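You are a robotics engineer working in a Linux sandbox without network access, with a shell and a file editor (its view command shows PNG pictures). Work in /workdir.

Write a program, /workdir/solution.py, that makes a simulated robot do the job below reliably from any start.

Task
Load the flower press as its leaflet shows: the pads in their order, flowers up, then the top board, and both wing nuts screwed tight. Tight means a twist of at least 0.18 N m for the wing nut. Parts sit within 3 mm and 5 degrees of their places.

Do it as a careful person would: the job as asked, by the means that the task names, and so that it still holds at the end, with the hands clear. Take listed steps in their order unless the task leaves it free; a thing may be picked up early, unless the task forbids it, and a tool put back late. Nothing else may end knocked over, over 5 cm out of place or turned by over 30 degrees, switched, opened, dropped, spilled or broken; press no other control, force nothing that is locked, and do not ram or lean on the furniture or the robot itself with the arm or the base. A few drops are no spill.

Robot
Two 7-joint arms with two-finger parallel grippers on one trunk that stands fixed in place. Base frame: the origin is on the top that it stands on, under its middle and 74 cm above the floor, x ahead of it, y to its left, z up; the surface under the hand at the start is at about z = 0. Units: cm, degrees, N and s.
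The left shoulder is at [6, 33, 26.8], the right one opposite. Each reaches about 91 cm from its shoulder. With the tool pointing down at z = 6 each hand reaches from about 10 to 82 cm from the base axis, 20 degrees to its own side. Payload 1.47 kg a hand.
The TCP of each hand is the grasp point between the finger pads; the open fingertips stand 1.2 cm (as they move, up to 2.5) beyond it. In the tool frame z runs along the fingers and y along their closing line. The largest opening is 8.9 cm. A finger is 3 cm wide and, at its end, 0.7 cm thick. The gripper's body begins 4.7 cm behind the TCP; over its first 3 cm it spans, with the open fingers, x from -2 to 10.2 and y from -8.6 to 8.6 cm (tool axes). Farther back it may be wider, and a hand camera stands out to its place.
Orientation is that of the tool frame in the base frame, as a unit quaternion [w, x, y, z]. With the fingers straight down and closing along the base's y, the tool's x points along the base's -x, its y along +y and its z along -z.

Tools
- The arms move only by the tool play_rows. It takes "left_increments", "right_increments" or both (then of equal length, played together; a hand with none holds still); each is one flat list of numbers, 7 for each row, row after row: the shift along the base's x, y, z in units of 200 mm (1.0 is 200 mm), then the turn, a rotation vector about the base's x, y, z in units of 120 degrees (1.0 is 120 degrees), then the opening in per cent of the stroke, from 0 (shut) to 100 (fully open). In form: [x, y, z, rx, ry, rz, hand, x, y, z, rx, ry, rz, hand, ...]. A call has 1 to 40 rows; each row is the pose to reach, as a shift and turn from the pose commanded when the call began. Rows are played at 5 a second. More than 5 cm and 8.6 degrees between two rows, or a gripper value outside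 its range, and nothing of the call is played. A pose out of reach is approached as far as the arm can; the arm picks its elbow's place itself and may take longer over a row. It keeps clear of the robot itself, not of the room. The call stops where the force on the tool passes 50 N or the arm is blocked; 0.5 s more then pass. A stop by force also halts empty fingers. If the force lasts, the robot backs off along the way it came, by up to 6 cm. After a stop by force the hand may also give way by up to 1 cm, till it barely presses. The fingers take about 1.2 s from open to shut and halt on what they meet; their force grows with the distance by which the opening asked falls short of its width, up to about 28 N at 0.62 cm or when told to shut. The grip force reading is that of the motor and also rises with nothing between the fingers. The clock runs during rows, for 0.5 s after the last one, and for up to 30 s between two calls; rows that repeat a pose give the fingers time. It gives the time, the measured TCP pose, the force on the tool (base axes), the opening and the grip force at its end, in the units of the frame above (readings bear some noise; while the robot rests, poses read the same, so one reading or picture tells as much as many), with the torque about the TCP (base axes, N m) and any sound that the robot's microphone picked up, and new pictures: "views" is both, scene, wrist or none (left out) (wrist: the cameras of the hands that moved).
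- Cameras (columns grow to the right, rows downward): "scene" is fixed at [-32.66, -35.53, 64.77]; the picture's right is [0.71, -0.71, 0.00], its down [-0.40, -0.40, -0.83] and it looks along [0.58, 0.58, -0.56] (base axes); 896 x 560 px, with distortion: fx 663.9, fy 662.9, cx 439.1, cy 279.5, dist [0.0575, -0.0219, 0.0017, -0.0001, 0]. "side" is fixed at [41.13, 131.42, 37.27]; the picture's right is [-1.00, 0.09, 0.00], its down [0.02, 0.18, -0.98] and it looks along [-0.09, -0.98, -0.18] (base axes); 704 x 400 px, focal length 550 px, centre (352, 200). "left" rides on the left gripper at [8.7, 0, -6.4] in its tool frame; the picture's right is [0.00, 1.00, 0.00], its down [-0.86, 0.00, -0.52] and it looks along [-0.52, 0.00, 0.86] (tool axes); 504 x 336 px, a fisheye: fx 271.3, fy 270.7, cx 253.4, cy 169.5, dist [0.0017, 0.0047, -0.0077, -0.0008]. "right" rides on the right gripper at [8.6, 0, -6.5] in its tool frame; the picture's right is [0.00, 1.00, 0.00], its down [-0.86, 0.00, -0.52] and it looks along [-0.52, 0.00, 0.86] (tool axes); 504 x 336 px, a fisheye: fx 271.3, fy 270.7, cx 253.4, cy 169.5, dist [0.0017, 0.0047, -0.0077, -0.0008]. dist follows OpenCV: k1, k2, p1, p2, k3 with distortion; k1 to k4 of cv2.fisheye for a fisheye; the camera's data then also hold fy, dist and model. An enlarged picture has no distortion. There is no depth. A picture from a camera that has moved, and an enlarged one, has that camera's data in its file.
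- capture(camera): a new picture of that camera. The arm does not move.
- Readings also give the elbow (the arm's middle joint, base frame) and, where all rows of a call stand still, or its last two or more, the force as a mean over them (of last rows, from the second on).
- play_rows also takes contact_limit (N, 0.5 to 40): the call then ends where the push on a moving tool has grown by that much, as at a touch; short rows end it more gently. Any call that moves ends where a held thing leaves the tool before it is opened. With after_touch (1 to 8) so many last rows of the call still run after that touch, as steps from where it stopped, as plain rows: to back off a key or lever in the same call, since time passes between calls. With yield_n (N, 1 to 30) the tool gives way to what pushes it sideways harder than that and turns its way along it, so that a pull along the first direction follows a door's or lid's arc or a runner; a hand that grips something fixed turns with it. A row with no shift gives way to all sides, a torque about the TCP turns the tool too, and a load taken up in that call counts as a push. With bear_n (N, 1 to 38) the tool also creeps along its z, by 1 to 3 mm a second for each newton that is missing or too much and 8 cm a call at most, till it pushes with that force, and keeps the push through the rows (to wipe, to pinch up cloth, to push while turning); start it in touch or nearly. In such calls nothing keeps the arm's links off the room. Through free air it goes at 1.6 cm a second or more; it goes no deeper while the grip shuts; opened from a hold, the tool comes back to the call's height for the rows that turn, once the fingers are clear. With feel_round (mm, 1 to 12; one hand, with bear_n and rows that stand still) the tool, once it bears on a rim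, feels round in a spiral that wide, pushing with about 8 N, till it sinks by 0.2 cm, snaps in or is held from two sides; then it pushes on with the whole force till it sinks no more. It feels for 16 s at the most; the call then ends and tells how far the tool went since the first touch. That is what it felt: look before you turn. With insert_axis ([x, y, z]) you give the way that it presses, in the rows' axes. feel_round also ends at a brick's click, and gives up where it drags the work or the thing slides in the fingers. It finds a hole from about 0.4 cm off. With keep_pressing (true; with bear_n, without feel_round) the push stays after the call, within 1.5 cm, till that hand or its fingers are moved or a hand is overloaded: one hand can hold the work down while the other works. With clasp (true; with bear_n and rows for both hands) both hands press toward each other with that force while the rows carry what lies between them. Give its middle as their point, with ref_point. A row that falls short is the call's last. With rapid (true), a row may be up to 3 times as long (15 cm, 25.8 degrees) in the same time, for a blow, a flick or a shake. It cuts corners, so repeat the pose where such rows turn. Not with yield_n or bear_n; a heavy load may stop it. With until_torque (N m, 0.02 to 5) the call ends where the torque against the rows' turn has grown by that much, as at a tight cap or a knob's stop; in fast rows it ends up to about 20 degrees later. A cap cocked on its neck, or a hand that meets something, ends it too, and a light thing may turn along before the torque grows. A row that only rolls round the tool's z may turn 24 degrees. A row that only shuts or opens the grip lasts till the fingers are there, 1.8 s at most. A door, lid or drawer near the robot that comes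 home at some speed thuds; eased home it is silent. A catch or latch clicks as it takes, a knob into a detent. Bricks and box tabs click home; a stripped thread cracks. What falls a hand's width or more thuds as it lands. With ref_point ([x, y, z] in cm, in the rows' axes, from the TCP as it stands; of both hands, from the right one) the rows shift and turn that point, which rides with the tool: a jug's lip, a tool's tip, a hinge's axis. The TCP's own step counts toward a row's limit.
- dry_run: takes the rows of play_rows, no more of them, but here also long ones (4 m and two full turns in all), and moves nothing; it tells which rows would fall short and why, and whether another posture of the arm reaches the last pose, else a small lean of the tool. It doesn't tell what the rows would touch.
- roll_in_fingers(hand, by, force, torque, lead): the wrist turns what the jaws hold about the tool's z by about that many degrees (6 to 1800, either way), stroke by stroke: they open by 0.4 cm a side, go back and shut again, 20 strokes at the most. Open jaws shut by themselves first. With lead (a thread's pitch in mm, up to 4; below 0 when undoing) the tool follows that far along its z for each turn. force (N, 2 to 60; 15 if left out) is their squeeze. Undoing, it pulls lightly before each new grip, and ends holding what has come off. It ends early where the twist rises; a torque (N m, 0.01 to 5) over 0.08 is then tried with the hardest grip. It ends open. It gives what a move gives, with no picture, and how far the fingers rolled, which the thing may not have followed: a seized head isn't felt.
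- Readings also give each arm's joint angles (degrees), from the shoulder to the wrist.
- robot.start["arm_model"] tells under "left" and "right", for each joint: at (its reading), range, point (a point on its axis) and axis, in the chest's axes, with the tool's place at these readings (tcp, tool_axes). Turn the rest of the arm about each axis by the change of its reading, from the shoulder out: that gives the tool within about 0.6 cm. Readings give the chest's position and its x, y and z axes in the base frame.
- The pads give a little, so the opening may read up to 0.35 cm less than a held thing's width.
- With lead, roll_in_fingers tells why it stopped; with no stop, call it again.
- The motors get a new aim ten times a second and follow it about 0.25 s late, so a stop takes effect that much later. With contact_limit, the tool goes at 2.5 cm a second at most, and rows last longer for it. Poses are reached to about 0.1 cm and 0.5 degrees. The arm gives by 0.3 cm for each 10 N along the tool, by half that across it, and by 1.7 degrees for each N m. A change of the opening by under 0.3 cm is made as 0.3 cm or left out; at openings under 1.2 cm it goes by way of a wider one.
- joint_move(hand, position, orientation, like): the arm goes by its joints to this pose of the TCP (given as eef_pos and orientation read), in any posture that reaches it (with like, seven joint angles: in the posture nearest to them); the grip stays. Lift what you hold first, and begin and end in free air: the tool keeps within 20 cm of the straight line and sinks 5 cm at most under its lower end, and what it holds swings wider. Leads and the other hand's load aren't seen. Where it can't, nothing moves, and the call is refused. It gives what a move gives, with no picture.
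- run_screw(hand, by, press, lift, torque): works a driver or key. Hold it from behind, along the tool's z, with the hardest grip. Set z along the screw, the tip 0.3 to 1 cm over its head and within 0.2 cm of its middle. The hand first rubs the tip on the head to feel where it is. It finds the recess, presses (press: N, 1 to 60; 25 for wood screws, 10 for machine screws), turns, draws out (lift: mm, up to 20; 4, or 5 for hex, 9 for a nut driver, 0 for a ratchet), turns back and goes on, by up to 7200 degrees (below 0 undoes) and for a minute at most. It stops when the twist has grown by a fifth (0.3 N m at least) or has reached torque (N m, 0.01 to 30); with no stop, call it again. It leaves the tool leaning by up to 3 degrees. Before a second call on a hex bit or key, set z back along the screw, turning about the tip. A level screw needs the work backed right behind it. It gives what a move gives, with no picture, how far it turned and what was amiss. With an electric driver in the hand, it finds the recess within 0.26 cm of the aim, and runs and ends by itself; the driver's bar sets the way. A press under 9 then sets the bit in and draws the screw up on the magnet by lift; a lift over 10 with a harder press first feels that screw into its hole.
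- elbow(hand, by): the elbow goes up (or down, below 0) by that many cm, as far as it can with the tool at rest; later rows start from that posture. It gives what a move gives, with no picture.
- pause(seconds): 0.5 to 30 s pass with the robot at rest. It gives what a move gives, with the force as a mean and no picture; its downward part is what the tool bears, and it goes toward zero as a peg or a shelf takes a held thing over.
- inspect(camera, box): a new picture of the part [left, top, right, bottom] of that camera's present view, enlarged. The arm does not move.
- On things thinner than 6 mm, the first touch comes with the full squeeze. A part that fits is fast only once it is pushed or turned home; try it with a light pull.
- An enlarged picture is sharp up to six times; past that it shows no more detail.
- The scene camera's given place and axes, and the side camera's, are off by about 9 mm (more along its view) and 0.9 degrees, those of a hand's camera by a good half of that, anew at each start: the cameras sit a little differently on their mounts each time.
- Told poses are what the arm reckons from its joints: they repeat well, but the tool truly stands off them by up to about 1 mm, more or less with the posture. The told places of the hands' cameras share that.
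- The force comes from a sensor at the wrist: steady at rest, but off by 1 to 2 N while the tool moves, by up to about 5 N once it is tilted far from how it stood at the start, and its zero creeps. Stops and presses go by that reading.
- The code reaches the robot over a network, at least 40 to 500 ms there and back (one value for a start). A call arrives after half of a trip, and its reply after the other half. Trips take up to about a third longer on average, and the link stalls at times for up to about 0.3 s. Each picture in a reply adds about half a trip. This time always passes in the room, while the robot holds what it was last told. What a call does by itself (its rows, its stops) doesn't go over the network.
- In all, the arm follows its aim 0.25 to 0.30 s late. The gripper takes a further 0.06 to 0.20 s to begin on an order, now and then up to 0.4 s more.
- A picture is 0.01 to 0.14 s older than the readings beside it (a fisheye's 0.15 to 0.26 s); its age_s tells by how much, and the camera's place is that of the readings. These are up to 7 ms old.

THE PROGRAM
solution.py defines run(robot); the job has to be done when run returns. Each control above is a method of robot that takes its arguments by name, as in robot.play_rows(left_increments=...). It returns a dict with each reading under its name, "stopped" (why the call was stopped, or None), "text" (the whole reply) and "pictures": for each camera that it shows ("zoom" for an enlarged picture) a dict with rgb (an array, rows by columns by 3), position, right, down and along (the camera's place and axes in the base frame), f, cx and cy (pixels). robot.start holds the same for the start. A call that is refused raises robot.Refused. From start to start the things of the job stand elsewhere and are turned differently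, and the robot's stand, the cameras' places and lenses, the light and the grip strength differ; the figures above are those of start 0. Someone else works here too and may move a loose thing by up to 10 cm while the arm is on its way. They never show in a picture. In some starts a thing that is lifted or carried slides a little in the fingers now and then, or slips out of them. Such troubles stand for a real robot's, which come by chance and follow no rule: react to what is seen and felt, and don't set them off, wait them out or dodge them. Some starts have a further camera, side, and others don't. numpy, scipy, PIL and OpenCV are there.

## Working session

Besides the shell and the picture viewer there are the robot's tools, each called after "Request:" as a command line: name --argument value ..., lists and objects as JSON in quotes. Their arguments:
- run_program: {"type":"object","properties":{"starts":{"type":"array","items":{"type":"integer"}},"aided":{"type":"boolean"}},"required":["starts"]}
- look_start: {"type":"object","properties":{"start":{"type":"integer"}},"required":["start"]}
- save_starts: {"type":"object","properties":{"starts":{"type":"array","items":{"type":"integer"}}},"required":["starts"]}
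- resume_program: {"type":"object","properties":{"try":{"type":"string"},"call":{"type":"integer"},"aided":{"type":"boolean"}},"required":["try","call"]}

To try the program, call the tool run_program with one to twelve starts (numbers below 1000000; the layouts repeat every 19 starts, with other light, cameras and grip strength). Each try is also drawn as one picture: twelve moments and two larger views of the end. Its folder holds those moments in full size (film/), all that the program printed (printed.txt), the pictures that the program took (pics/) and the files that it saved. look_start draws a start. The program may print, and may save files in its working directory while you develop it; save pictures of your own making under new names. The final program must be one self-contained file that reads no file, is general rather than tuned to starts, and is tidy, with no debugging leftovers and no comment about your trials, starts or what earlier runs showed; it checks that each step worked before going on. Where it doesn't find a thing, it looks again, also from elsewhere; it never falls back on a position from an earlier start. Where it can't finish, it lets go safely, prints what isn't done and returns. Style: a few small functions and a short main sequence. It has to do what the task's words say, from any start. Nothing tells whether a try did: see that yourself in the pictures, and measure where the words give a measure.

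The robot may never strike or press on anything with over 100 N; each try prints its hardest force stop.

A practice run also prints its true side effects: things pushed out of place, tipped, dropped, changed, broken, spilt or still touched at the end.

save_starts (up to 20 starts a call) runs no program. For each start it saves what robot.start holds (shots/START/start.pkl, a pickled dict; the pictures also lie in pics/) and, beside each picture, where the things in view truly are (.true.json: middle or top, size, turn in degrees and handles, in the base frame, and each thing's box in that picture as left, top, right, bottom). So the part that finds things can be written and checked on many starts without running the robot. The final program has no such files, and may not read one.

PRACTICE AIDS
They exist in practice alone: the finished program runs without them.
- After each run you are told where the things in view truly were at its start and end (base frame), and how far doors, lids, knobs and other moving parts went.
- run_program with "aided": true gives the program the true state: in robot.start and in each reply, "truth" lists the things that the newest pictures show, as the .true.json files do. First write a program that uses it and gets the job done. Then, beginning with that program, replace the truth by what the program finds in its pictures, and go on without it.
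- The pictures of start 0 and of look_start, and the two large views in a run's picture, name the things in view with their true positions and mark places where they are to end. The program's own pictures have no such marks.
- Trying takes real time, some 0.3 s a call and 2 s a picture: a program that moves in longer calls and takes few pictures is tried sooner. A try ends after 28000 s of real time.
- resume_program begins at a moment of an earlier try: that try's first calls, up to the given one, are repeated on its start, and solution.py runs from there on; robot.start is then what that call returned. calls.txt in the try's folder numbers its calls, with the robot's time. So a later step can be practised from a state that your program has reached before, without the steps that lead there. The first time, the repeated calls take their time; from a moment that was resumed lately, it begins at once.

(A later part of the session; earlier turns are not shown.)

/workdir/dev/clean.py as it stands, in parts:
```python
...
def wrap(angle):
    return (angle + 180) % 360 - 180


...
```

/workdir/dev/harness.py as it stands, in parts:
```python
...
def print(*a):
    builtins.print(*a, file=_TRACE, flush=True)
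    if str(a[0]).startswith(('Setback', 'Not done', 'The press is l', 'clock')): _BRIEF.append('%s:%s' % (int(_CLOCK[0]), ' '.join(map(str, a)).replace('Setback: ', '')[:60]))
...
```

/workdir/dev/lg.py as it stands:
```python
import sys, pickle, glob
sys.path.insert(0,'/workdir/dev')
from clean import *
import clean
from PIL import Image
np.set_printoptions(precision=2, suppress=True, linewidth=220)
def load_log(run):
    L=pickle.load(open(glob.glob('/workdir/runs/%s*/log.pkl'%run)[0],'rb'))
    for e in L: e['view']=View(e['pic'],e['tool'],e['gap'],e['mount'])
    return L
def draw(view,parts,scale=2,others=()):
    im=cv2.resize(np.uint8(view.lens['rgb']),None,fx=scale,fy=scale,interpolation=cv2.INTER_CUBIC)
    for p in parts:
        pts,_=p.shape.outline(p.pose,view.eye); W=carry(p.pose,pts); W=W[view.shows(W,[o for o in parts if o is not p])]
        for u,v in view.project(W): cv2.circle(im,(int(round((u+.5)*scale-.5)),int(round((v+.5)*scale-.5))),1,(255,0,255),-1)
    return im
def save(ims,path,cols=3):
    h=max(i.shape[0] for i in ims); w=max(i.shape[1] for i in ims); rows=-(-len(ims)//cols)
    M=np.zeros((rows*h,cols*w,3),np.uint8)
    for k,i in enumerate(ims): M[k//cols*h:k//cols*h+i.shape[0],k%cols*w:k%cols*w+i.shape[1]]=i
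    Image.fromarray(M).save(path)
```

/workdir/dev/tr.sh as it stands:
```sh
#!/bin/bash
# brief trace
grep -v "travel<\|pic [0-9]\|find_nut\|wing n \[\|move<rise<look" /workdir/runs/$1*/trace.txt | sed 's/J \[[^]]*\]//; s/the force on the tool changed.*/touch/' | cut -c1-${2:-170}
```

```bash
cd /workdir/dev; cat > t71.py <<'E'
from lg import *
L=load_log('047_start80'); last=None
for e in L:
    for t in e['truth'] or []:
        if t['name']=='craft board' and (t['centre'],t['yaw'])!=last: last=(t['centre'],t['yaw']); print(e['clock'],e['tag'],last)
E
python3 t71.py; ./tr.sh 047_start80 190 | grep -v "grip<\|move<rise" | awk 'NR<150' | cut -c1-190
```

```text
11.1 look<survey ([33.2, 28.5, 0.4], -90.0)
1009.8 look<survey ([32.3, 34.0, 0.4], -88.0)
34.3 calibrate [4.4s] 0.82
34.3 appraise_press [0.3s] 1 0.78 press [18.86 17.7   4.69] y88 t8 err [ 0.06 -0.1  -0.01] y0.4 t7
57.5 survey [15.7s] mount [ 0.02  0.23 -0.53 -0.16 -0.35 -0.24] layers 1
      press [18.86 17.7   4.69] y88 t8 err [ 0.06 -0.1  -0.01] y0.4 t7
      top bo [38.29 10.01  1.39] y0 t0 err [-0.01 -0.09 -0.01] y0.4 t0
      plain  [38.13 37.05  1.25] y0 t1 err [ 0.03 -0.05 -0.05] y0.3 t0
      cornfl [38.08 46.04  1.34] y0 t0 err [-0.02 -0.06  0.04] y0.4 t0
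      dog ro [38.2  28.04  1.24] y0 t0 err [-0.   -0.06 -0.06] y0.3 t0
      butter [38.24 19.02  1.26] y0 t0 err [ 0.04 -0.08 -0.04] y0.3 t0
57.5 plan [0.2s] press left grasp [ -7.4    0.     5.49  11.77  11.77 -89.44] w0.8 goal [34. -8.  0.] y30 t0
67.9 look_again [0.1s] press [18.8  17.69  4.66] y88 t8 err [-0.   -0.11 -0.04] y0.1 t7
   . 71.8 l feel<approach<pick<relocate [18.75 10.29  9.05] yaw -2 lean 7 F [ 0.1  0.1 -0.3] Mz 0.00 gap 4.29   
   . 74.2 l feel<pick<relocate<set_out_base [18.34 10.3   6.  ] yaw -2 lean 7 F [ 0.   0.1 -0.2] Mz 0.00 gap 4.29   
   . 79.7 l move<relocate<set_out_base [30.06 10.29 10.18] yaw -2 lean 7 F [ 0.   0.1 -2.2] Mz 0.00 gap 0.74   
   . 85.1 l feel<put<relocate<set_out_base [ 27.55 -11.71   5.4 ] yaw -60 lean 15 F [-0.1  0.4 -1.9] Mz 0.02 gap 0.74  row 12 (left hand): touch
88.4 set_out_base [0.7s] ==> False {}
119.8 appraise_press [4.5s] 1 0.84 press [33.99 -8.06  4.  ] y31 t0 F err [-0.01 -0.06 -0.  ] y-0.5 t0
142.2 survey [14.8s] mount [ 0.02  0.23 -0.53 -0.16 -0.35 -0.24] layers 1
      press [33.99 -8.06  4.  ] y31 t0 F err [-0.01 -0.06 -0.  ] y-0.5 t0
      top bo [38.3   9.99  1.4 ] y0 t0 err [ 0.   -0.11  0.  ] y0.4 t0
      cornfl [38.06 46.07  1.31] y0 t1 err [-0.04 -0.03  0.01] y0.4 t0
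      plain  [38.12 37.06  1.21] y0 t1 err [ 0.02 -0.04 -0.09] y0.1 t0
      dog ro [38.2  28.04  1.26] y0 t1 err [-0.   -0.06 -0.04] y0.4 t0
      butter [38.24 19.01  1.26] y0 t0 err [ 0.04 -0.09 -0.04] y0.3 t0
142.2 set_out_base [0.0s] ==> True {}
142.2 plan [0.8s] buttercup pad left grasp [ 0.    0.    2.28 -0.    0.    0.  ] w5.6 goal [33.99 -8.06  1.6 ] y31 t0
152.3 look_again [0.2s] butter [38.22 18.97  1.25] y0 t0 F err [ 0.02 -0.13 -0.05] y0.3 t0
   . 157.2 l feel<approach<pick<load [38.24 18.99  6.08] yaw 0 lean 0 F [ 0.1  0.3 -0.2] Mz 0.00 gap 6.98   
   . 159.4 l feel<pick<load [38.25 18.97  3.08] yaw 0 lean 0 F [ 0.7  0.1 -0.2] Mz 0.00 gap 6.98   
Setback: the left arm fell short: stopped (left hand): the held thing left the tool; the commanded pose is now the measured one
197.5 appraise_press [2.1s] 1 0.83 press [33.99 -8.06  4.  ] y30 t0 F err [-0.01 -0.06 -0.  ] y-0.5 t0
214.4 survey [7.6s] mount [ 0.02  0.23 -0.53 -0.16 -0.35 -0.24] layers 1
      press [33.99 -8.06  4.  ] y30 t0 F err [-0.01 -0.06 -0.  ] y-0.5 t0
      plain  [38.1  37.04  1.28] y0 t1 err [-0.   -0.06 -0.02] y0.4 t0
      cornfl [38.05 46.07  1.32] y0 t1 err [-0.05 -0.03  0.02] y0.3 t0
      dog ro [38.18 28.04  1.26] y0 t0 err [-0.02 -0.06 -0.04] y0.3 t0
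      butter [36.36  9.24  2.46] y15 t1 err [-0.04 -0.06 -0.04] y-0.3 t0
214.4 plan [0.5s] buttercup pad left grasp [ 0.    0.    2.28 -0.    0.    0.  ] w5.6 goal [33.99 -8.06  1.6 ] y30 t0
224.1 look_again [0.1s] butter [36.38  9.21  2.53] y15 t0 err [-0.02 -0.09  0.03] y-0.3 t0
   . 228.5 l feel<approach<pick<load [36.31  9.19  7.35] yaw 15 lean 1 F [ 0.1  0.3 -0.1] Mz 0.01 gap 6.98   
   . 230.7 l feel<pick<load [36.39  9.23  4.39] yaw 15 lean 1 F [ 0.2  0.3 -0.1] Mz 0.01 gap 6.98   
   . 239.7 l move<thread_slab [33.99 -8.   11.64] yaw 30 lean 0 F [ 0.   0.4 -0.4] Mz 0.00 gap 5.62   
   . 240.9 l move<lower_onto<thread_slab [34.   -8.01 10.81] yaw 30 lean 0 F [ 0.1  0.2 -0.4] Mz 0.01 gap 5.62   
   . 245.9 l feel<lower_onto<thread_slab [34.04 -8.03  4.22] yaw 30 lean 0 F [-0.2  0.3  0.3] Mz 0.01 gap 5.62  row 19 (left hand): touch
245.9 thread_slab [0.1s] True grip [ 0.09  0.08  2.35  0.53 -0.08  0.18] press press [33.93 -8.12  4.  ] y30 t0 F err [-0.07 -0.12 -0.  ] y-0.7 t0
252.3 appraise_press [0.1s] 2 0.95 press [33.99 -8.07  4.  ] y30 t0 F err [-0.01 -0.07  0.  ] y-0.6 t0
252.3 load [1.0s] ==> True {'name': 'buttercup pad'}
252.3 plan [0.6s] cornflower pad left grasp [ 0.    0.    2.28 -0.    0.    0.  ] w5.6 goal [33.99 -8.07  2.5 ] y30 t0
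261.0 look_again [0.1s] cornfl [38.04 45.97  1.25] y0 t0 F err [-0.06 -0.13 -0.05] y0.3 t0
   . 265.8 l feel<approach<pick<load [38.03 45.95  6.1 ] yaw 0 lean 0 F [-0.2  0.4 -0.1] Mz 0.01 gap 6.94   
   . 268.0 l feel<pick<load [38.04 45.94  3.1 ] yaw 0 lean 0 F [-0.2  0.2 -0.1] Mz 0.00 gap 6.94   
   . 280.0 l move<thread_slab [33.91 -8.06 11.53] yaw 30 lean 0 F [-0.4  0.1 -0.5] Mz 0.00 gap 5.62   
   . 281.2 l move<lower_onto<thread_slab [33.91 -7.99 10.8 ] yaw 30 lean 0 F [-0.3  0.2 -0.2] Mz 0.00 gap 5.62   
   . 285.6 l feel<lower_onto<thread_slab [33.97 -7.97  4.82] yaw 30 lean 0 F [-0.2  0.5  0.5] Mz 0.00 gap 5.62  row 16 (left hand): touch
285.6 thread_slab [0.2s] True grip [ 0.02  0.12  2.26  0.22 -0.16  0.14] press press [34.  -8.1  4. ] y30 t0 F err [ 0.  -0.1  0. ] y-0.6 t0
291.9 appraise_press [0.1s] 3 0.90 press [34.   -8.07  4.  ] y30 t0 F err [-0.   -0.07  0.  ] y-0.8 t0
291.9 load [1.2s] ==> True {'name': 'cornflower pad'}
291.9 plan [0.8s] dog rose pad left grasp [ 0.    0.    2.28 -0.    0.    0.  ] w5.6 goal [34.   -8.07  3.4 ] y30 t0
300.1 look_again [0.1s] dog ro [38.18 27.97  1.25] y0 t0 F err [-0.02 -0.13 -0.05] y0.3 t0
   . 305.0 l feel<approach<pick<load [38.17 27.99  6.12] yaw 0 lean 0 F [-0.2  0.1  0. ] Mz 0.01 gap 7.06   
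   . 307.1 l feel<pick<load [38.22 27.99  3.03] yaw 0 lean 0 F [-0.3  0.1  0. ] Mz 0.00 gap 7.06   
   . 317.3 l move<thread_slab [34.   -8.04 11.52] yaw 30 lean 0 F [ 0.   0.3 -0.1] Mz 0.00 gap 5.62   
   . 318.5 l move<lower_onto<thread_slab [34.   -8.   10.69] yaw 30 lean 0 F [-0.3  0.4 -0.4] Mz 0.00 gap 5.62   
   . 322.5 l feel<lower_onto<thread_slab [34.   -8.03  5.63] yaw 30 lean 0 F [-0.2  0.5  0.6] Mz 0.00 gap 5.62  row 14 (left hand): touch
322.5 thread_slab [0.1s] True grip [ 0.12  0.12  2.22  0.04 -0.17  0.04] press press [33.96 -8.14  4.  ] y30 t0 F err [-0.04 -0.14  0.  ] y-0.7 t0
328.6 appraise_press [0.1s] 4 0.93 press [33.98 -8.17  4.  ] y30 t0 F err [-0.02 -0.17  0.  ] y-0.9 t0
328.6 load [1.2s] ==> True {'name': 'dog rose pad'}
328.6 plan [0.6s] plain pad left grasp [ 0.    0.    2.28 -0.    0.    0.  ] w5.6 goal [33.98 -8.17  4.3 ] y30 t0
337.6 look_again [0.1s] plain  [38.13 36.97  1.25] y0 t0 F err [ 0.03 -0.13 -0.05] y0.3 t0
   . 342.7 l feel<approach<pick<load [38.15 36.89  6.08] yaw 0 lean 0 F [-0.1  0.1  0. ] Mz 0.01 gap 7.06   
   . 345.6 l feel<pick<load [38.14 37.01  3.07] yaw 0 lean 0 F [-0.1  0.2  0.1] Mz 0.01 gap 7.06   
Setback: the fingers missed the plain pad
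372.5 appraise_press [2.7s] 4 0.74 press [33.98 -8.12  4.  ] y30 t0 F err [-0.02 -0.12  0.  ] y-0.7 t0
393.9 survey [13.9s] mount [ 0.02  0.23 -0.53 -0.16 -0.35 -0.24] layers 4
      press [33.98 -8.12  4.  ] y30 t0 F err [-0.02 -0.12  0.  ] y-0.7 t0
      top bo [38.3  10.02  1.39] y0 t0 err [-0.   -0.08 -0.01] y0.4 t0
      plain  [36.79 29.38  1.26] y5 t1 err [-0.01 -0.02 -0.04] y0.1 t0
393.9 plan [0.7s] plain pad left grasp [ 0.    0.    2.28 -0.    0.    0.  ] w5.6 goal [33.98 -8.12  4.3 ] y30 t0
403.0 look_again [0.1s] plain  [36.79 29.33  1.25] y5 t0 F err [-0.01 -0.07 -0.05] y0.0 t0
   . 407.9 l feel<approach<pick<load [36.78 29.34  6.09] yaw 5 lean 0 F [ 0.   0.3 -0.1] Mz 0.01 gap 6.94   
   . 410.1 l feel<pick<load [36.75 29.33  3.13] yaw 5 lean 0 F [0.1 0.1 0. ] Mz 0.01 gap 6.94   
Setback: the left arm fell short: stopped (left hand): the held thing left the tool; the commanded pose is now the measured one
452.7 appraise_press [3.5s] 4 0.74 press [34.   -8.11  4.  ] y30 t0 F err [-0.   -0.11  0.  ] y-0.7 t0
476.9 survey [16.4s] mount [ 0.02  0.23 -0.53 -0.16 -0.35 -0.24] layers 4
      press [34.   -8.11  4.  ] y30 t0 F err [-0.   -0.11  0.  ] y-0.7 t0
      top bo [38.3  10.01  1.38] y0 t0 err [-0.   -0.09 -0.02] y0.4 t0
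      plain  [29.81 -1.91  0.46] y37 t1 err [ 0.01 -0.11 -0.04] y0.1 t0
476.9 plan [0.1s] plain pad none
476.9 plan [0.0s] plain pad none
476.9 plan [0.5s] plain pad none
476.9 plan [0.1s] plain pad left grasp [ -0.01  -0.03   3.32   0.55   0.03 -37.08] w0.0 goal [25.95 -2.95  0.01] y37 t1
488.5 look_again [0.2s] plain  [29.77 -1.95  0.45] y37 t0 F err [-0.03 -0.15 -0.05] y0.1 t0
   . 493.4 l feel<approach<drag<relocate [29.77 -2.    6.35] yaw -0 lean 0 F [ 0.  -0.1  0. ] Mz 0.00 gap 0.00   
   . 496.0 l feel<drag<relocate<set_aside [29.75 -2.01  3.28] yaw -0 lean 0 F [ 0.2 -0.1  0.7] Mz 0.01 gap 0.00  row 8 (left hand): touch
   . 498.9 l drag<relocate<set_aside<load [26.04 -3.05  3.27] yaw -0 lean 0 F [0.9 0.5 4.1] Mz -0.02 gap 0.00   
502.9 load [2.0s] ==> False {'name': 'plain pad'}
529.7 appraise_press [4.7s] 4 0.69 press [33.98 -8.11  4.  ] y30 t0 F err [-0.02 -0.11  0.  ] y-0.8 t0
559.2 survey [21.0s] mount [ 0.02  0.23 -0.53 -0.16 -0.35 -0.24] layers 4
      press [33.98 -8.11  4.  ] y30 t0 F err [-0.02 -0.11  0.  ] y-0.8 t0
      top bo [38.3  10.01  1.41] y0 t0 err [-0.   -0.09  0.01] y0.4 t0
      plain  [26.17 -3.87  0.47] y37 t0 err [-0.03 -0.07 -0.03] y-0.1 t0
559.2 plan [0.2s] plain pad none
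559.2 plan [0.1s] plain pad none
559.2 plan [0.5s] plain pad none
559.2 plan [0.1s] plain pad left grasp [ -0.01  -0.02   3.32   0.46  -0.05 -36.94] w0.0 goal [22.7  -5.87  0.02] y37 t0
569.9 look_again [0.2s] plain  [26.11 -3.92  0.45] y37 t0 F err [-0.09 -0.12 -0.05] y-0.0 t0
   . 574.8 l feel<approach<drag<relocate [26.13 -4.02  6.32] yaw -0 lean 0 F [0. 0. 0.] Mz 0.01 gap 0.00   
   . 577.3 l feel<drag<relocate<set_aside [26.17 -3.97  3.28] yaw -0 lean 0 F [0.2 0.  0.6] Mz 0.00 gap 0.00  row 8 (left hand): touch
   . 580.2 l drag<relocate<set_aside<load [22.74 -5.96  3.29] yaw -0 lean 0 F [0.5 0.3 2.9] Mz -0.01 gap 0.00   
583.8 load [2.0s] ==> False {'name': 'plain pad'}
616.2 appraise_press [4.0s] 4 0.73 press [33.99 -8.1   4.  ] y30 t0 F err [-0.01 -0.1  -0.  ] y-0.7 t0
640.7 survey [16.7s] mount [ 0.02  0.23 -0.53 -0.16 -0.35 -0.24] layers 4
      press [33.99 -8.1   4.  ] y30 t0 F err [-0.01 -0.1  -0.  ] y-0.7 t0
      top bo [38.3  10.03  1.4 ] y0 t0 err [-0.   -0.07 -0.  ] y0.4 t0
      plain  [22.85 -5.14  0.46] y34 t0 err [ 0.05 -0.04 -0.04] y-0.5 t0
640.7 plan [0.2s] plain pad left grasp [-4.    0.    2.28 -0.    0.    0.  ] w5.6 goal [33.99 -8.1   4.3 ] y30 t0
651.1 look_again [0.1s] plain  [22.83 -5.18  0.45] y33 t0 F err [ 0.03 -0.08 -0.05] y-0.5 t0
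   . 656.3 l feel<approach<pick<load [19.5  -7.41  5.22] yaw 33 lean 0 F [0.  0.2 0. ] Mz 0.00 gap 6.94   
   . 658.5 l feel<pick<load [19.49 -7.41  2.3 ] yaw 33 lean 0 F [0.2 0.2 0. ] Mz 0.02 gap 6.94   
   . 667.6 l move<thread_slab [ 30.45 -10.1   11.54] yaw 30 lean 0 F [-0.1  0.4  0. ] Mz 0.01 gap 5.62   
   . 668.7 l move<lower_onto<thread_slab [ 30.47 -10.1   10.82] yaw 30 lean 0 F [-0.1  0.2 -0.3] Mz 0.00 gap 5.62   
   . 672.3 l feel<lower_onto<thread_slab [ 30.44 -10.11   6.58] yaw 30 lean 0 F [-0.2  0.7  0.6] Mz 0.03 gap 5.62  row 12 (left hand): touch
672.3 thread_slab [0.1s] True grip [-4.    0.11  2.27  0.02 -0.18 -0.3 ] press press [33.98 -8.2   4.  ] y30 t0 F err [-0.02 -0.2   0.  ] y0.1 t0
678.1 appraise_press [0.1s] 5 0.91 press [33.99 -8.21  4.  ] y30 t0 F err [-0.01 -0.21  0.  ] y0.1 t0
678.1 load [0.8s] ==> True {'name': 'plain pad'}
678.1 plan [0.6s] top board left grasp [ 0.    0.    2.28 -0.    0.    0.  ] w5.6 goal [33.99 -8.21  5.2 ] y30 t0
684.7 look_again [0.2s] top bo [38.29  9.98  1.4 ] y0 t0 F err [-0.01 -0.12  0.  ] y0.2 t0
   . 689.6 l feel<approach<pick<load [38.26  9.98  6.09] yaw 0 lean 0 F [0.1 0.2 0.2] Mz 0.01 gap 6.98   
   . 691.8 l feel<pick<load [38.26  9.99  3.05] yaw 0 lean 0 F [0.2 0.2 0.1] Mz 0.01 gap 6.98   
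   . 701.8 l move<thread_slab [34.01 -8.11 11.47] yaw 30 lean 0 F [ 0.1  0.2 -0.8] Mz 0.00 gap 5.62   
   . 702.9 l move<lower_onto<thread_slab [33.96 -8.11 10.68] yaw 30 lean 0 F [ 0.1  0.3 -0.8] Mz -0.01 gap 5.62   
   . 706.1 l feel<lower_onto<thread_slab [34.01 -8.13  7.47] yaw 30 lean 0 F [-0.1  0.7  0.6] Mz 0.00 gap 5.62  row 10 (left hand): touch
706.1 thread_slab [0.6s] True grip [0.09 0.15 2.22 0.16 0.28 0.15] press press [33.99 -8.26  4.  ] y30 t0 F err [-0.01 -0.26  0.  ] y0.1 t0
712.1 appraise_press [0.1s] 6 0.87 press [33.96 -8.27  4.  ] y30 t0 F err [-0.04 -0.27 -0.  ] y0.3 t0
712.1 load [1.7s] ==> True {'name': 'top board'}
712.1 plan [0.1s] wing nut left grasp [ 0.    0.    2.71 -0.    0.    0.  ] w1.8 goal [ 27.57 -12.     7.25] y90 t0
   . 723.1 l feel<approach<pick<start_nut [24.42  0.48  5.72] yaw 60 lean 1 F [0.2 0.3 0.2] Mz 0.01 gap 3.24   
   . 725.5 l feel<pick<start_nut [24.44  0.45  2.69] yaw 60 lean 1 F [-0.1  0.3  0.1] Mz 0.01 gap 3.24   
732.3 locate [0.1s] wing nut 0.89 in tool [-0.1  -0.05 -0.04  1.2  -0.28 -0.1 ]
732.3 locate [0.1s] bolt 1.00 in tool [ 0.04 -0.1  -2.01 -0.16  0.    2.93]
   . 734.2 l move<lower_onto<thread_nut [ 27.56 -11.87  11.18] yaw 90 lean 1 F [ 0.1  0.3 -0.3] Mz 0.01 gap 1.79   
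   . 737.4 l feel<lower_onto<thread_nut [ 27.56 -11.93   9.8 ] yaw 90 lean 1 F [0.1 0.6 0.7] Mz 0.00 gap 1.79  row 9 (left hand): touch
737.4 thread_nut [0.2s] True bolt-seat [0.09 0.03]
   . 752.9 l feel<grip_nut<start_nut [ 27.71 -11.84   9.6 ] yaw 270 lean 0 F [0.1 0.3 0.2] Mz 0.01 gap 4.80   
   . 759.3 l stroke<start_nut [ 27.7  -11.87   9.57] yaw 90 lean 0 F [-0.1  0.7  0.1] Mz 0.00 gap 4.80   
   . 764.7 l stroke<start_nut [ 27.69 -11.81   9.57] yaw 270 lean 0 F [0.  1.  2.5] Mz 0.03 gap 1.79   
   . 769.0 l stroke<start_nut [ 27.68 -11.85   9.6 ] yaw 90 lean 0 F [0.2 0.3 0. ] Mz 0.00 gap 4.80   
   . 774.7 l stroke<start_nut [ 27.67 -11.84   9.5 ] yaw 270 lean 0 F [0.1 1.5 2.2] Mz 0.01 gap 1.79   
   . 779.1 l stroke<start_nut [ 27.69 -11.86   9.59] yaw 90 lean 0 F [-0.2  0.9 -0.2] Mz 0.01 gap 4.80   
```

```bash
cd /workdir/dev; cat > t72.py <<'E'
from lg import *
import re
for s in (78,80,85,86,89,92,94,95,96,97,98,99):
    L=load_log('047_start%d'%s); out=[]
    for e in [e for e in L if 'tighten' in e['tag']][-4:]:
        T=e['truth'] or []; base=[t for t in T if t['name']=='top board']
        nuts=sorted([t for t in T if t['name']=='wing nut'],key=lambda t:t['centre'][0])
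        if base: out.append('%s %s'%(e['tag'][5:13],[(round(t['centre'][0]),round(wrap(t['yaw']-base[0]['yaw']))) for t in nuts]))
    print(s,*out,sep=' | ')
E
python3 t72.py; awk '($1=="." && $2>835 && $2<1040) || /Setback/ || /==>/ || /plan/' ../runs/047_start80/trace.txt | grep -v "stroke" | cut -c1-200 | awk '($1=="." ) || $1>835'
```

```text
78 | grip_nut [(23, 113), (38, -74)] | look_at< [(23, 113), (38, -81)] | grip_nut [(23, 113), (38, -81)] | look_at< [(23, 110), (38, -81)]
80 | grip_nut [(27, 84), (42, 59)] | look_at< [(27, 87), (42, -121)] | grip_nut [(27, 87), (42, -121)] | look_at< [(27, 83), (42, -120)]
85 | grip_nut [(25, 107), (39, -41)] | look_at< [(25, 110), (39, -87)] | grip_nut [(25, 110), (39, -87)] | look_at< [(25, 107), (40, -87)]
86 | grip_nut [(26, 98), (41, 76)] | look_at< [(27, 100), (41, -106)] | grip_nut [(27, 100), (41, -106)] | look_at< [(27, 95), (42, -106)]
89 | grip_nut [(25, 174), (40, -30)] | look_at< [(25, 178), (40, 151)] | grip_nut [(25, 178), (40, 151)] | look_at< [(25, 175), (40, 152)]
92 | grip_nut [(23, -21), (38, -138)] | look_at< [(23, -19), (38, 130)] | grip_nut [(23, -19), (38, 130)] | look_at< [(23, -21), (38, 130)]
94 | grip_nut [(23, 100), (37, -101)] | look_at< [(23, 102), (38, 113)] | grip_nut [(23, 102), (38, 113)] | look_at< [(23, 100), (38, 114)]
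95 | grip_nut [(23, 176), (37, 153)] | look_at< [(23, -180), (37, -29)] | grip_nut [(23, -180), (37, -29)] | look_at< [(23, 176), (37, -28)]
96 | grip_nut [(25, 113), (40, -134)] | look_at< [(25, 115), (40, 88)] | grip_nut [(25, 115), (40, 88)] | look_at< [(25, 114), (40, 89)]
97 | grip_nut [(23, 112), (38, -68)] | look_at< [(23, 116), (37, -92)] | grip_nut [(23, 116), (37, -92)] | look_at< [(23, 112), (37, -91)]
98 | grip_nut [(22, 175), (37, -63)] | look_at< [(22, 177), (37, -165)] | grip_nut [(22, 177), (37, -165)] | look_at< [(22, 174), (37, -164)]
99 | grip_nut [(27, 82), (41, -140)] | look_at< [(27, 85), (42, -114)] | grip_nut [(27, 85), (42, -114)] | look_at< [(27, 83), (42, -114)]
Setback: the left arm fell short: stopped (left hand): the held thing left the tool; the commanded pose is now the measured one
Setback: the fingers missed the plain pad
Setback: the left arm fell short: stopped (left hand): the held thing left the tool; the commanded pose is now the measured one
   . 835.8 l move<start_nut [ 27.61 -11.97   9.56] yaw -90 lean 0 F [-2.2 -0.7 -0.6] Mz -0.02 gap 1.79 J [ 64  16   0 121   0  44 -26]  
   . 837.6 l grip<release<start_nut [ 27.71 -11.84   9.57] yaw -90 lean 0 F [-0.1  0.3 -0.5] Mz 0.01 gap 4.80 J [ 64  16   0 121   0  44 -26]  
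   . 839.0 l move<rise<release<start_nut [ 27.68 -11.77  13.98] yaw -90 lean 0 F [ 0.   0.5 -0.6] Mz 0.00 gap 4.80 J [ 64  11   0 119   0  50 -26]  
   . 840.3 l travel<look_at<check_press<start_nut [ 33.98 -10.35  16.99] yaw -90 lean 0 F [ 0.   0.2 -0.5] Mz 0.01 gap 4.80 J [ 59  12  -2 112   1  56 -33]  
   . 841.7 pic 72 look<look_at<check_press<start_nut
841.7 start_nut [2.6s] ==> True {'end': -1}
841.7 plan [0.0s] wing nut left grasp [ 0.    0.    2.71 -0.    0.    0.  ] w1.8 goal [40.45 -4.6   7.25] y90 t0
   . 845.0 l grip<approach<pick<start_nut [ 33.94 -10.3   16.96] yaw -90 lean 0 F [-0.1  0.5 -0.6] Mz 0.01 gap 3.20 J [ 59  12  -2 112   0  56 -33]  
   . 847.9 l travel<approach<pick<start_nut [24.82  6.43 13.99] yaw -1 lean 2 F [-0.1  0.4 -0.5] Mz 0.01 gap 3.20 J [ 53 -21   3 154  -1  47  56]  
   . 849.4 pic 73 look<look_again<approach<pick
   . 854.0 l feel<approach<pick<start_nut [25.18  6.29  6.49] yaw -1 lean 3 F [ 0.   0.3 -0.5] Mz 0.01 gap 3.20 J [ 53  -7   0 155   4  34  50]  
   . 856.2 l feel<pick<start_nut [25.06  6.35  3.55] yaw -1 lean 3 F [ 0.   0.4 -0.5] Mz 0.02 gap 3.20 J [ 53  -1   1 156   5  28  49]  
   . 858.0 l grip<close_on<pick<start_nut [25.06  6.35  3.56] yaw -1 lean 3 F [ 0.1  0.5 -0.4] Mz 0.02 gap 1.79 J [ 53  -1   1 156   5  28  49]  
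   . 859.7 l move<rise<pick<start_nut [25.02  6.37 13.48] yaw -1 lean 3 F [ 0.   0.3 -0.9] Mz 0.01 gap 1.79 J [ 54 -18  -1 151   2  49  51]  
   . 862.6 l travel<thread_nut<start_nut [40.44 -4.63 12.72] yaw 90 lean 0 F [-0.1  0.4 -0.6] Mz 0.01 gap 1.79 J [ 48  14   0 116   0  50 138]  
   . 864.0 pic 74 look<thread_nut<start_nut
   . 866.0 l move<lower_onto<thread_nut [40.38 -4.52 11.26] yaw 90 lean 3 F [ 0.2  0.5 -0.5] Mz 0.02 gap 1.79 J [ 47  14   0 121   0  42 137]  
   . 868.2 l feel<lower_onto<thread_nut [40.4  -4.46 10.56] yaw 90 lean 3 F [ 0.   0.7 -0.8] Mz 0.02 gap 1.79 J [ 47  14   0 121   0  41 137] row 6 (left hand): the force on the tool changed by as muc
   . 869.3 l move<lower_onto<thread_nut [40.39 -4.32 11.19] yaw 90 lean 3 F [ 0.1  0.5 -0.8] Mz 0.01 gap 1.79 J [ 47  14   0 121   0  42 137]  
   . 872.4 l feel<lower_onto<thread_nut [40.39 -4.36  9.87] yaw 89 lean 3 F [ 0.3  0.3 -0.1] Mz 0.00 gap 1.79 J [ 47  15   0 122   0  40 137] row 9 (left hand): the force on the tool changed by as muc
   . 874.2 l grip<release<start_nut [40.38 -4.36  9.86] yaw 89 lean 3 F [ 0.   0.4 -0.4] Mz 0.01 gap 3.59 J [ 47  15   0 122   0  40 137]  
   . 875.5 l move<rise<release<start_nut [40.36 -4.36 13.99] yaw 89 lean 3 F [ 0.1  0.2 -0.2] Mz -0.01 gap 3.59 J [ 47  11   0 120   0  46 137]  
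   . 877.0 l grip<grip_nut<start_nut [40.37 -4.37 13.97] yaw 89 lean 3 F [ 0.1  0.2 -0.3] Mz -0.01 gap 4.80 J [ 47  11   0 120   0  46 137]  
   . 878.3 l travel<grip_nut<start_nut [40.46 -4.61 16.96] yaw 90 lean 0 F [ 0.1  0.5 -0.4] Mz 0.00 gap 4.80 J [ 47  11   0 113   0  56 138]  
   . 879.8 pic 75 look<grip_nut<start_nut
   . 885.4 l travel<grip_nut<start_nut [40.57 -4.59 13.63] yaw 270 lean 0 F [ 0.   0.5 -0.4] Mz 0.01 gap 4.80 J [ 44  14   3 116  -1  51 -42]  
   . 887.9 l feel<grip_nut<start_nut [40.52 -4.59  9.62] yaw -90 lean 0 F [ 0.3  0.4 -0.1] Mz 0.00 gap 4.80 J [ 44  18   3 118  -1  45 -42]  
   . 889.9 l grip<close_on<grip_nut<start_nut [40.49 -4.57  9.59] yaw -90 lean 0 F [-0.1  0.4 -0.3] Mz 0.00 gap 1.79 J [ 44  18   3 118  -1  45 -42]  
   . 970.1 l move<start_nut [40.45 -4.57  9.89] yaw 270 lean 0 F [-0.9  0.1 -3.7] Mz 0.01 gap 1.79 J [ 45  17   3 118  -2  45 -42]  
   . 971.2 l move<start_nut [40.67 -4.54  9.58] yaw -90 lean 0 F [ 1.9  1.8 -0.6] Mz 0.00 gap 1.79 J [ 45  18   3 118  -1  45 -42]  
   . 973.0 l grip<release<start_nut [40.54 -4.58  9.58] yaw 270 lean 0 F [-0.5  0.5 -0.6] Mz 0.01 gap 4.80 J [ 45  18   3 118  -1  45 -42]  
   . 974.4 l move<rise<release<start_nut [40.51 -4.55 14.02] yaw 270 lean 0 F [-0.4  0.6 -0.5] Mz 0.00 gap 4.80 J [ 44  13   3 115  -1  51 -42]  
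   . 976.0 l travel<look_at<check_press<start_nut [ 34.01 -10.39  17.03] yaw 270 lean 0 F [-0.3  0.7 -0.6] Mz 0.01 gap 4.80 J [ 58  12  -1 112   0  56 -33]  
   . 977.4 pic 76 look<look_at<check_press<start_nut
977.4 start_nut [2.4s] ==> True {'end': 1}
977.4 plan [0.1s] press left grasp [ 0.    0.    5.33 -0.    0.    0.  ] w5.8 goal [34.  10.   0.8] y0 t0
   . 982.8 l grip<approach<pick<relocate [ 34.04 -10.37  17.01] yaw 270 lean 0 F [-0.4  0.6 -0.5] Mz 0.01 gap 8.00 J [ 58  12  -1 112   0  56 -33]  
   . 986.3 l travel<approach<pick<relocate [34.12 -8.19 14.01] yaw 29 lean 0 F [-0.3  0.7 -0.3] Mz 0.00 gap 8.00 J [ 55  11   1 118   0  50  85]  
   . 987.7 pic 77 look<look_again<approach<pick
   . 991.7 l feel<approach<pick<relocate [34.13 -8.24  8.32] yaw 29 lean 0 F [-0.3  0.6 -0.4] Mz 0.01 gap 8.00 J [ 55  17   1 121   0  42  85]  
   . 993.9 l feel<pick<relocate<tighten [34.15 -8.28  5.32] yaw 29 lean 0 F [-0.6  0.7 -0.4] Mz 0.01 gap 8.00 J [ 55  21   1 122   0  38  85]  
   . 996.2 l grip<close_on<pick<relocate [34.15 -8.23  5.39] yaw 29 lean 0 F [-1.2  1.7  2. ] Mz 0.05 gap 5.62 J [ 55  21   1 121   0  38  85]  
   . 997.4 l move<rise<pick<relocate [34.14 -8.33  7.48] yaw 29 lean 0 F [-0.2 -0.1 -1.2] Mz 0.02 gap 5.69 J [ 55  18   1 121   0  41  85]  
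   . 999.5 l travel<put<relocate<tighten [34.16  9.64  8.09] yaw 0 lean 1 F [-1.1 -7.8  4.2] Mz 0.52 gap 5.73 J [ 42  -5  -2 150   1  34  39]  
   . 1000.9 l feel<put<relocate<tighten [34.09  9.72  8.1 ] yaw 1 lean 1 F [-0.9 -1.1 -2. ] Mz 0.20 gap 5.73 J [ 42  -5  -2 150   1  34  39] row 3 (left hand): the force on the tool changed by as much
   . 1002.5 l grip<release<put<relocate [34.18  9.59  8.03] yaw 1 lean 1 F [-0.5  0.6 -0.3] Mz 0.01 gap 7.53 J [ 42  -5  -2 150   1  34  39]  
   . 1004.0 l move<rise<release<put [34.14  9.62 13.97] yaw 1 lean 1 F [-0.4  0.6 -0.6] Mz 0.01 gap 7.53 J [ 41 -13  -2 147   1  46  40]  
1004.0 tighten [2.6s] ==> False {'end': -1}
   . 1006.1 l travel<travel<survey [29.16 27.9  19.95] yaw 4 lean 11 F [-0.6  0.5 -0.4] Mz 0.00 gap 7.53 J [  7 -60   0 168   7  63   9]  
   . 1008.4 l travel<travel<survey [24.28 46.23 25.98] yaw 4 lean 21 F [-0.5  0.6 -0.6] Mz -0.03 gap 7.53 J [-49 -72  -1 164  14  73 -48]  
   . 1009.8 pic 78 look<survey
   . 1012.8 l travel<travel<survey [25.06 30.56 25.95] yaw 3 lean 13 F [-0.4  0.9 -0.5] Mz -0.02 gap 7.53 J [ 11 -77   0 163  -3  81  14]  
   . 1015.0 l travel<travel<survey [25.9  14.85 25.99] yaw -0 lean 21 F [-0.4  0.9 -0.4] Mz -0.04 gap 7.53 J [ 53 -56   2 158 -16  66  59]  
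   . 1016.4 pic 79 look<survey
   . 1019.6 l travel<travel<survey [24.78  1.51 25.99] yaw 11 lean 21 F [-0.5  0.7 -0.4] Mz -0.04 gap 7.53 J [ 68 -24   3 137 -22  66  90]  
   . 1021.3 l travel<travel<survey [ 23.66 -11.97  26.01] yaw 21 lean 27 F [-0.2  0.9 -1.1] Mz -0.04 gap 7.53 J [ 77   5   4 108 -28  75 111]  
   . 1022.8 pic 80 look<survey
   . 1029.0 l travel<survey [27.41 -2.58 26.05] yaw 243 lean 18 F [-0.6  0.5 -0.3] Mz 0.04 gap 7.53 J [ 52 -17  -1 132  20  59 -76]  
   . 1030.4 pic 81 look<survey
   . 1033.1 l travel<survey [25.23 17.41 25.96] yaw 209 lean 12 F [-0.6  0.5 -0.2] Mz 0.03 gap 7.53 J [  30  -42   -1  147   10   82 -123]  
   . 1034.5 pic 82 look<survey
1056.0 plan [0.1s] press left grasp [ 0.    0.    5.33 -0.    0.    0.  ] w5.8 goal [34.  0.  0.] y0 t0
1085.5 tighten [4.2s] ==> False {'end': -1}
1267.6 tighten [1.3s] ==> True {'end': -1}
1390.3 tighten [1.3s] ==> True {'end': 1}
1433.1 tighten [1.4s] ==> True {'end': -1}
```

View /workdir/runs/047_start80/film.png

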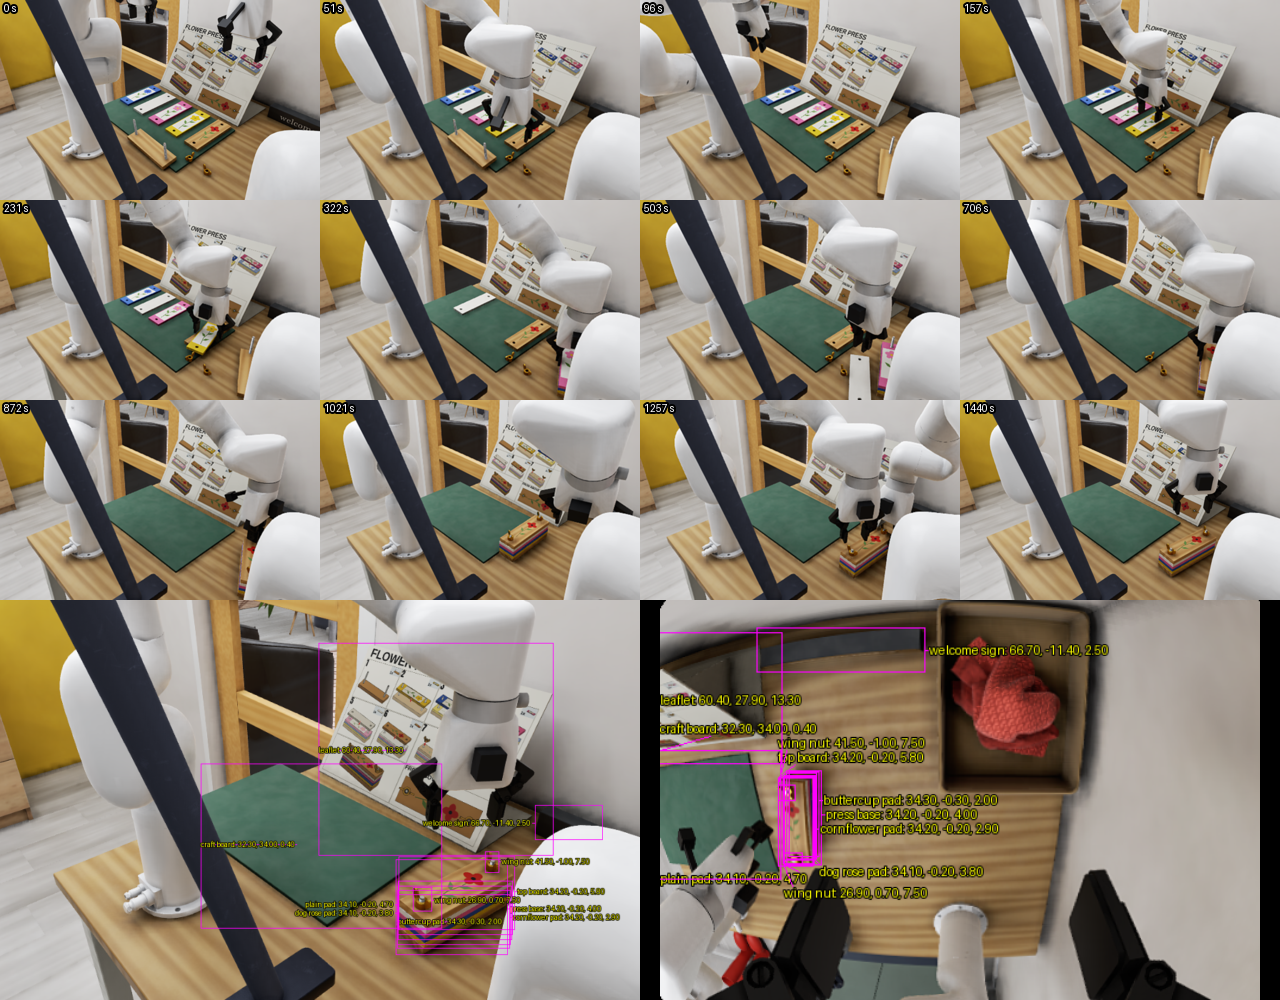

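```bash
cd /workdir/runs; for d in 04[1-7]_start*; do grep -h "l feel<pick<relocate<tighten\|l move<rise<pick<relocate\|l feel<put<relocate<tighten" $d/trace.txt | grep -A2 "feel<pick<relocate<tighten" | sed 's/\[ */[/g' | awk -v d=$d '{gsub(/\]/,""); z=$7; for(i=1;i<=NF;i++) if($i=="F") f=$(i+3); printf "%s z%s F%s  ", (NR==1?d:""), z, f} END{if(NR)print ""}'; done; for s in 92 95; do echo "-- $s"; grep "l stroke.*tighten\|==>.*end" 047_start$s/trace.txt | awk '{if($3=="tighten"||$2=="tighten"||$2=="start_nut"){printf "\n"; next}; for(i=1;i<=NF;i++){if($i=="yaw")y=$(i+1); if($i=="Mz")m=$(i+1); if($i=="gap")g=$(i+1)}; if(g<3) printf "%s/%s%s ", y,m,(/row/?"!":"")}'; done
```

```text
044_start76 z5.4 F-0.4   z7.43 F-4.1   z6.31 F-1.6  
044_start79 z5.29 F-0.3   z7.4 F-4.3   z6.14 F-2.1  
044_start81 z5.29 F0.1   z7.41 F-3.4   z6.34 F-1.1  
044_start83 z5.28 F0.1   z7.16 F-4.4   z6.1 F0.  
044_start87 z5.32 F-0.5   z7.4 F-4.2   z6.37 F-1.3  
047_start78 z5.35 F1.2   z7.4 F-2.6   z6.24 F-0.5  
047_start80 z5.32 F-0.4   z7.48 F-1.2   z8.1 F-2.   z5.31 F-0.5   z7.44 F-4.2   z5.51 F-1.8  
047_start85 z5.33 F0.4   z7.09 F-4.   z6.11 F0.7  
047_start86 z5.35 F-1.6   z7.42 F-4.9   z7.57 F-3.1  
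047_start89 z5.34 F-0.4   z7.41 F-4.1   z6.16 F-1.5  
047_start92 z5.35 F-0.2   z7.23 F-4.5   z6.29 F-1.4  
047_start94 z5.26 F0.2   z15.88 F-3.6   z6.1 F0.2  
047_start95 z5.33 F-0.2   z7.27 F-4.5   z6.17 F-1.8  
047_start96 z5.35 F0.   z7.23 F-4.4   z5.35 F-0.3  
047_start97 z5.34 F0.6   z7.08 F-4.3   z6.12 F1.  
047_start98 z5.13 F0.2   z7.73 F-3.8   z6.43 F-1.  
047_start99 z5.37 F0.3   z7.42 F-3.7   z6.18 F-1.4  
-- 92



270/0.05 -90/0.03 270/0.02 270/0.00 270/0.03 -90/-0.01 270/0.03 -90/0.01 -90/0.13 -44/0.05! -45/0.12! 
-90/0.01 270/0.01 270/0.00 270/0.00 270/-0.01 -90/0.03 -90/0.01 -90/0.00 -90/0.00 -90/-0.01 270/0.00 -90/0.19 -78/0.25! -78/0.11! 
-51/0.10! -52/0.21! 
-- 95



-90/-0.02 270/0.01 270/0.00 270/0.00 -90/0.08 -29/0.26! -28/0.12! 
270/-0.01 270/0.00 -90/0.02 270/0.01 -90/0.09 -56/0.20! -57/0.27! 
-34/0.08! -34/0.21! 
```

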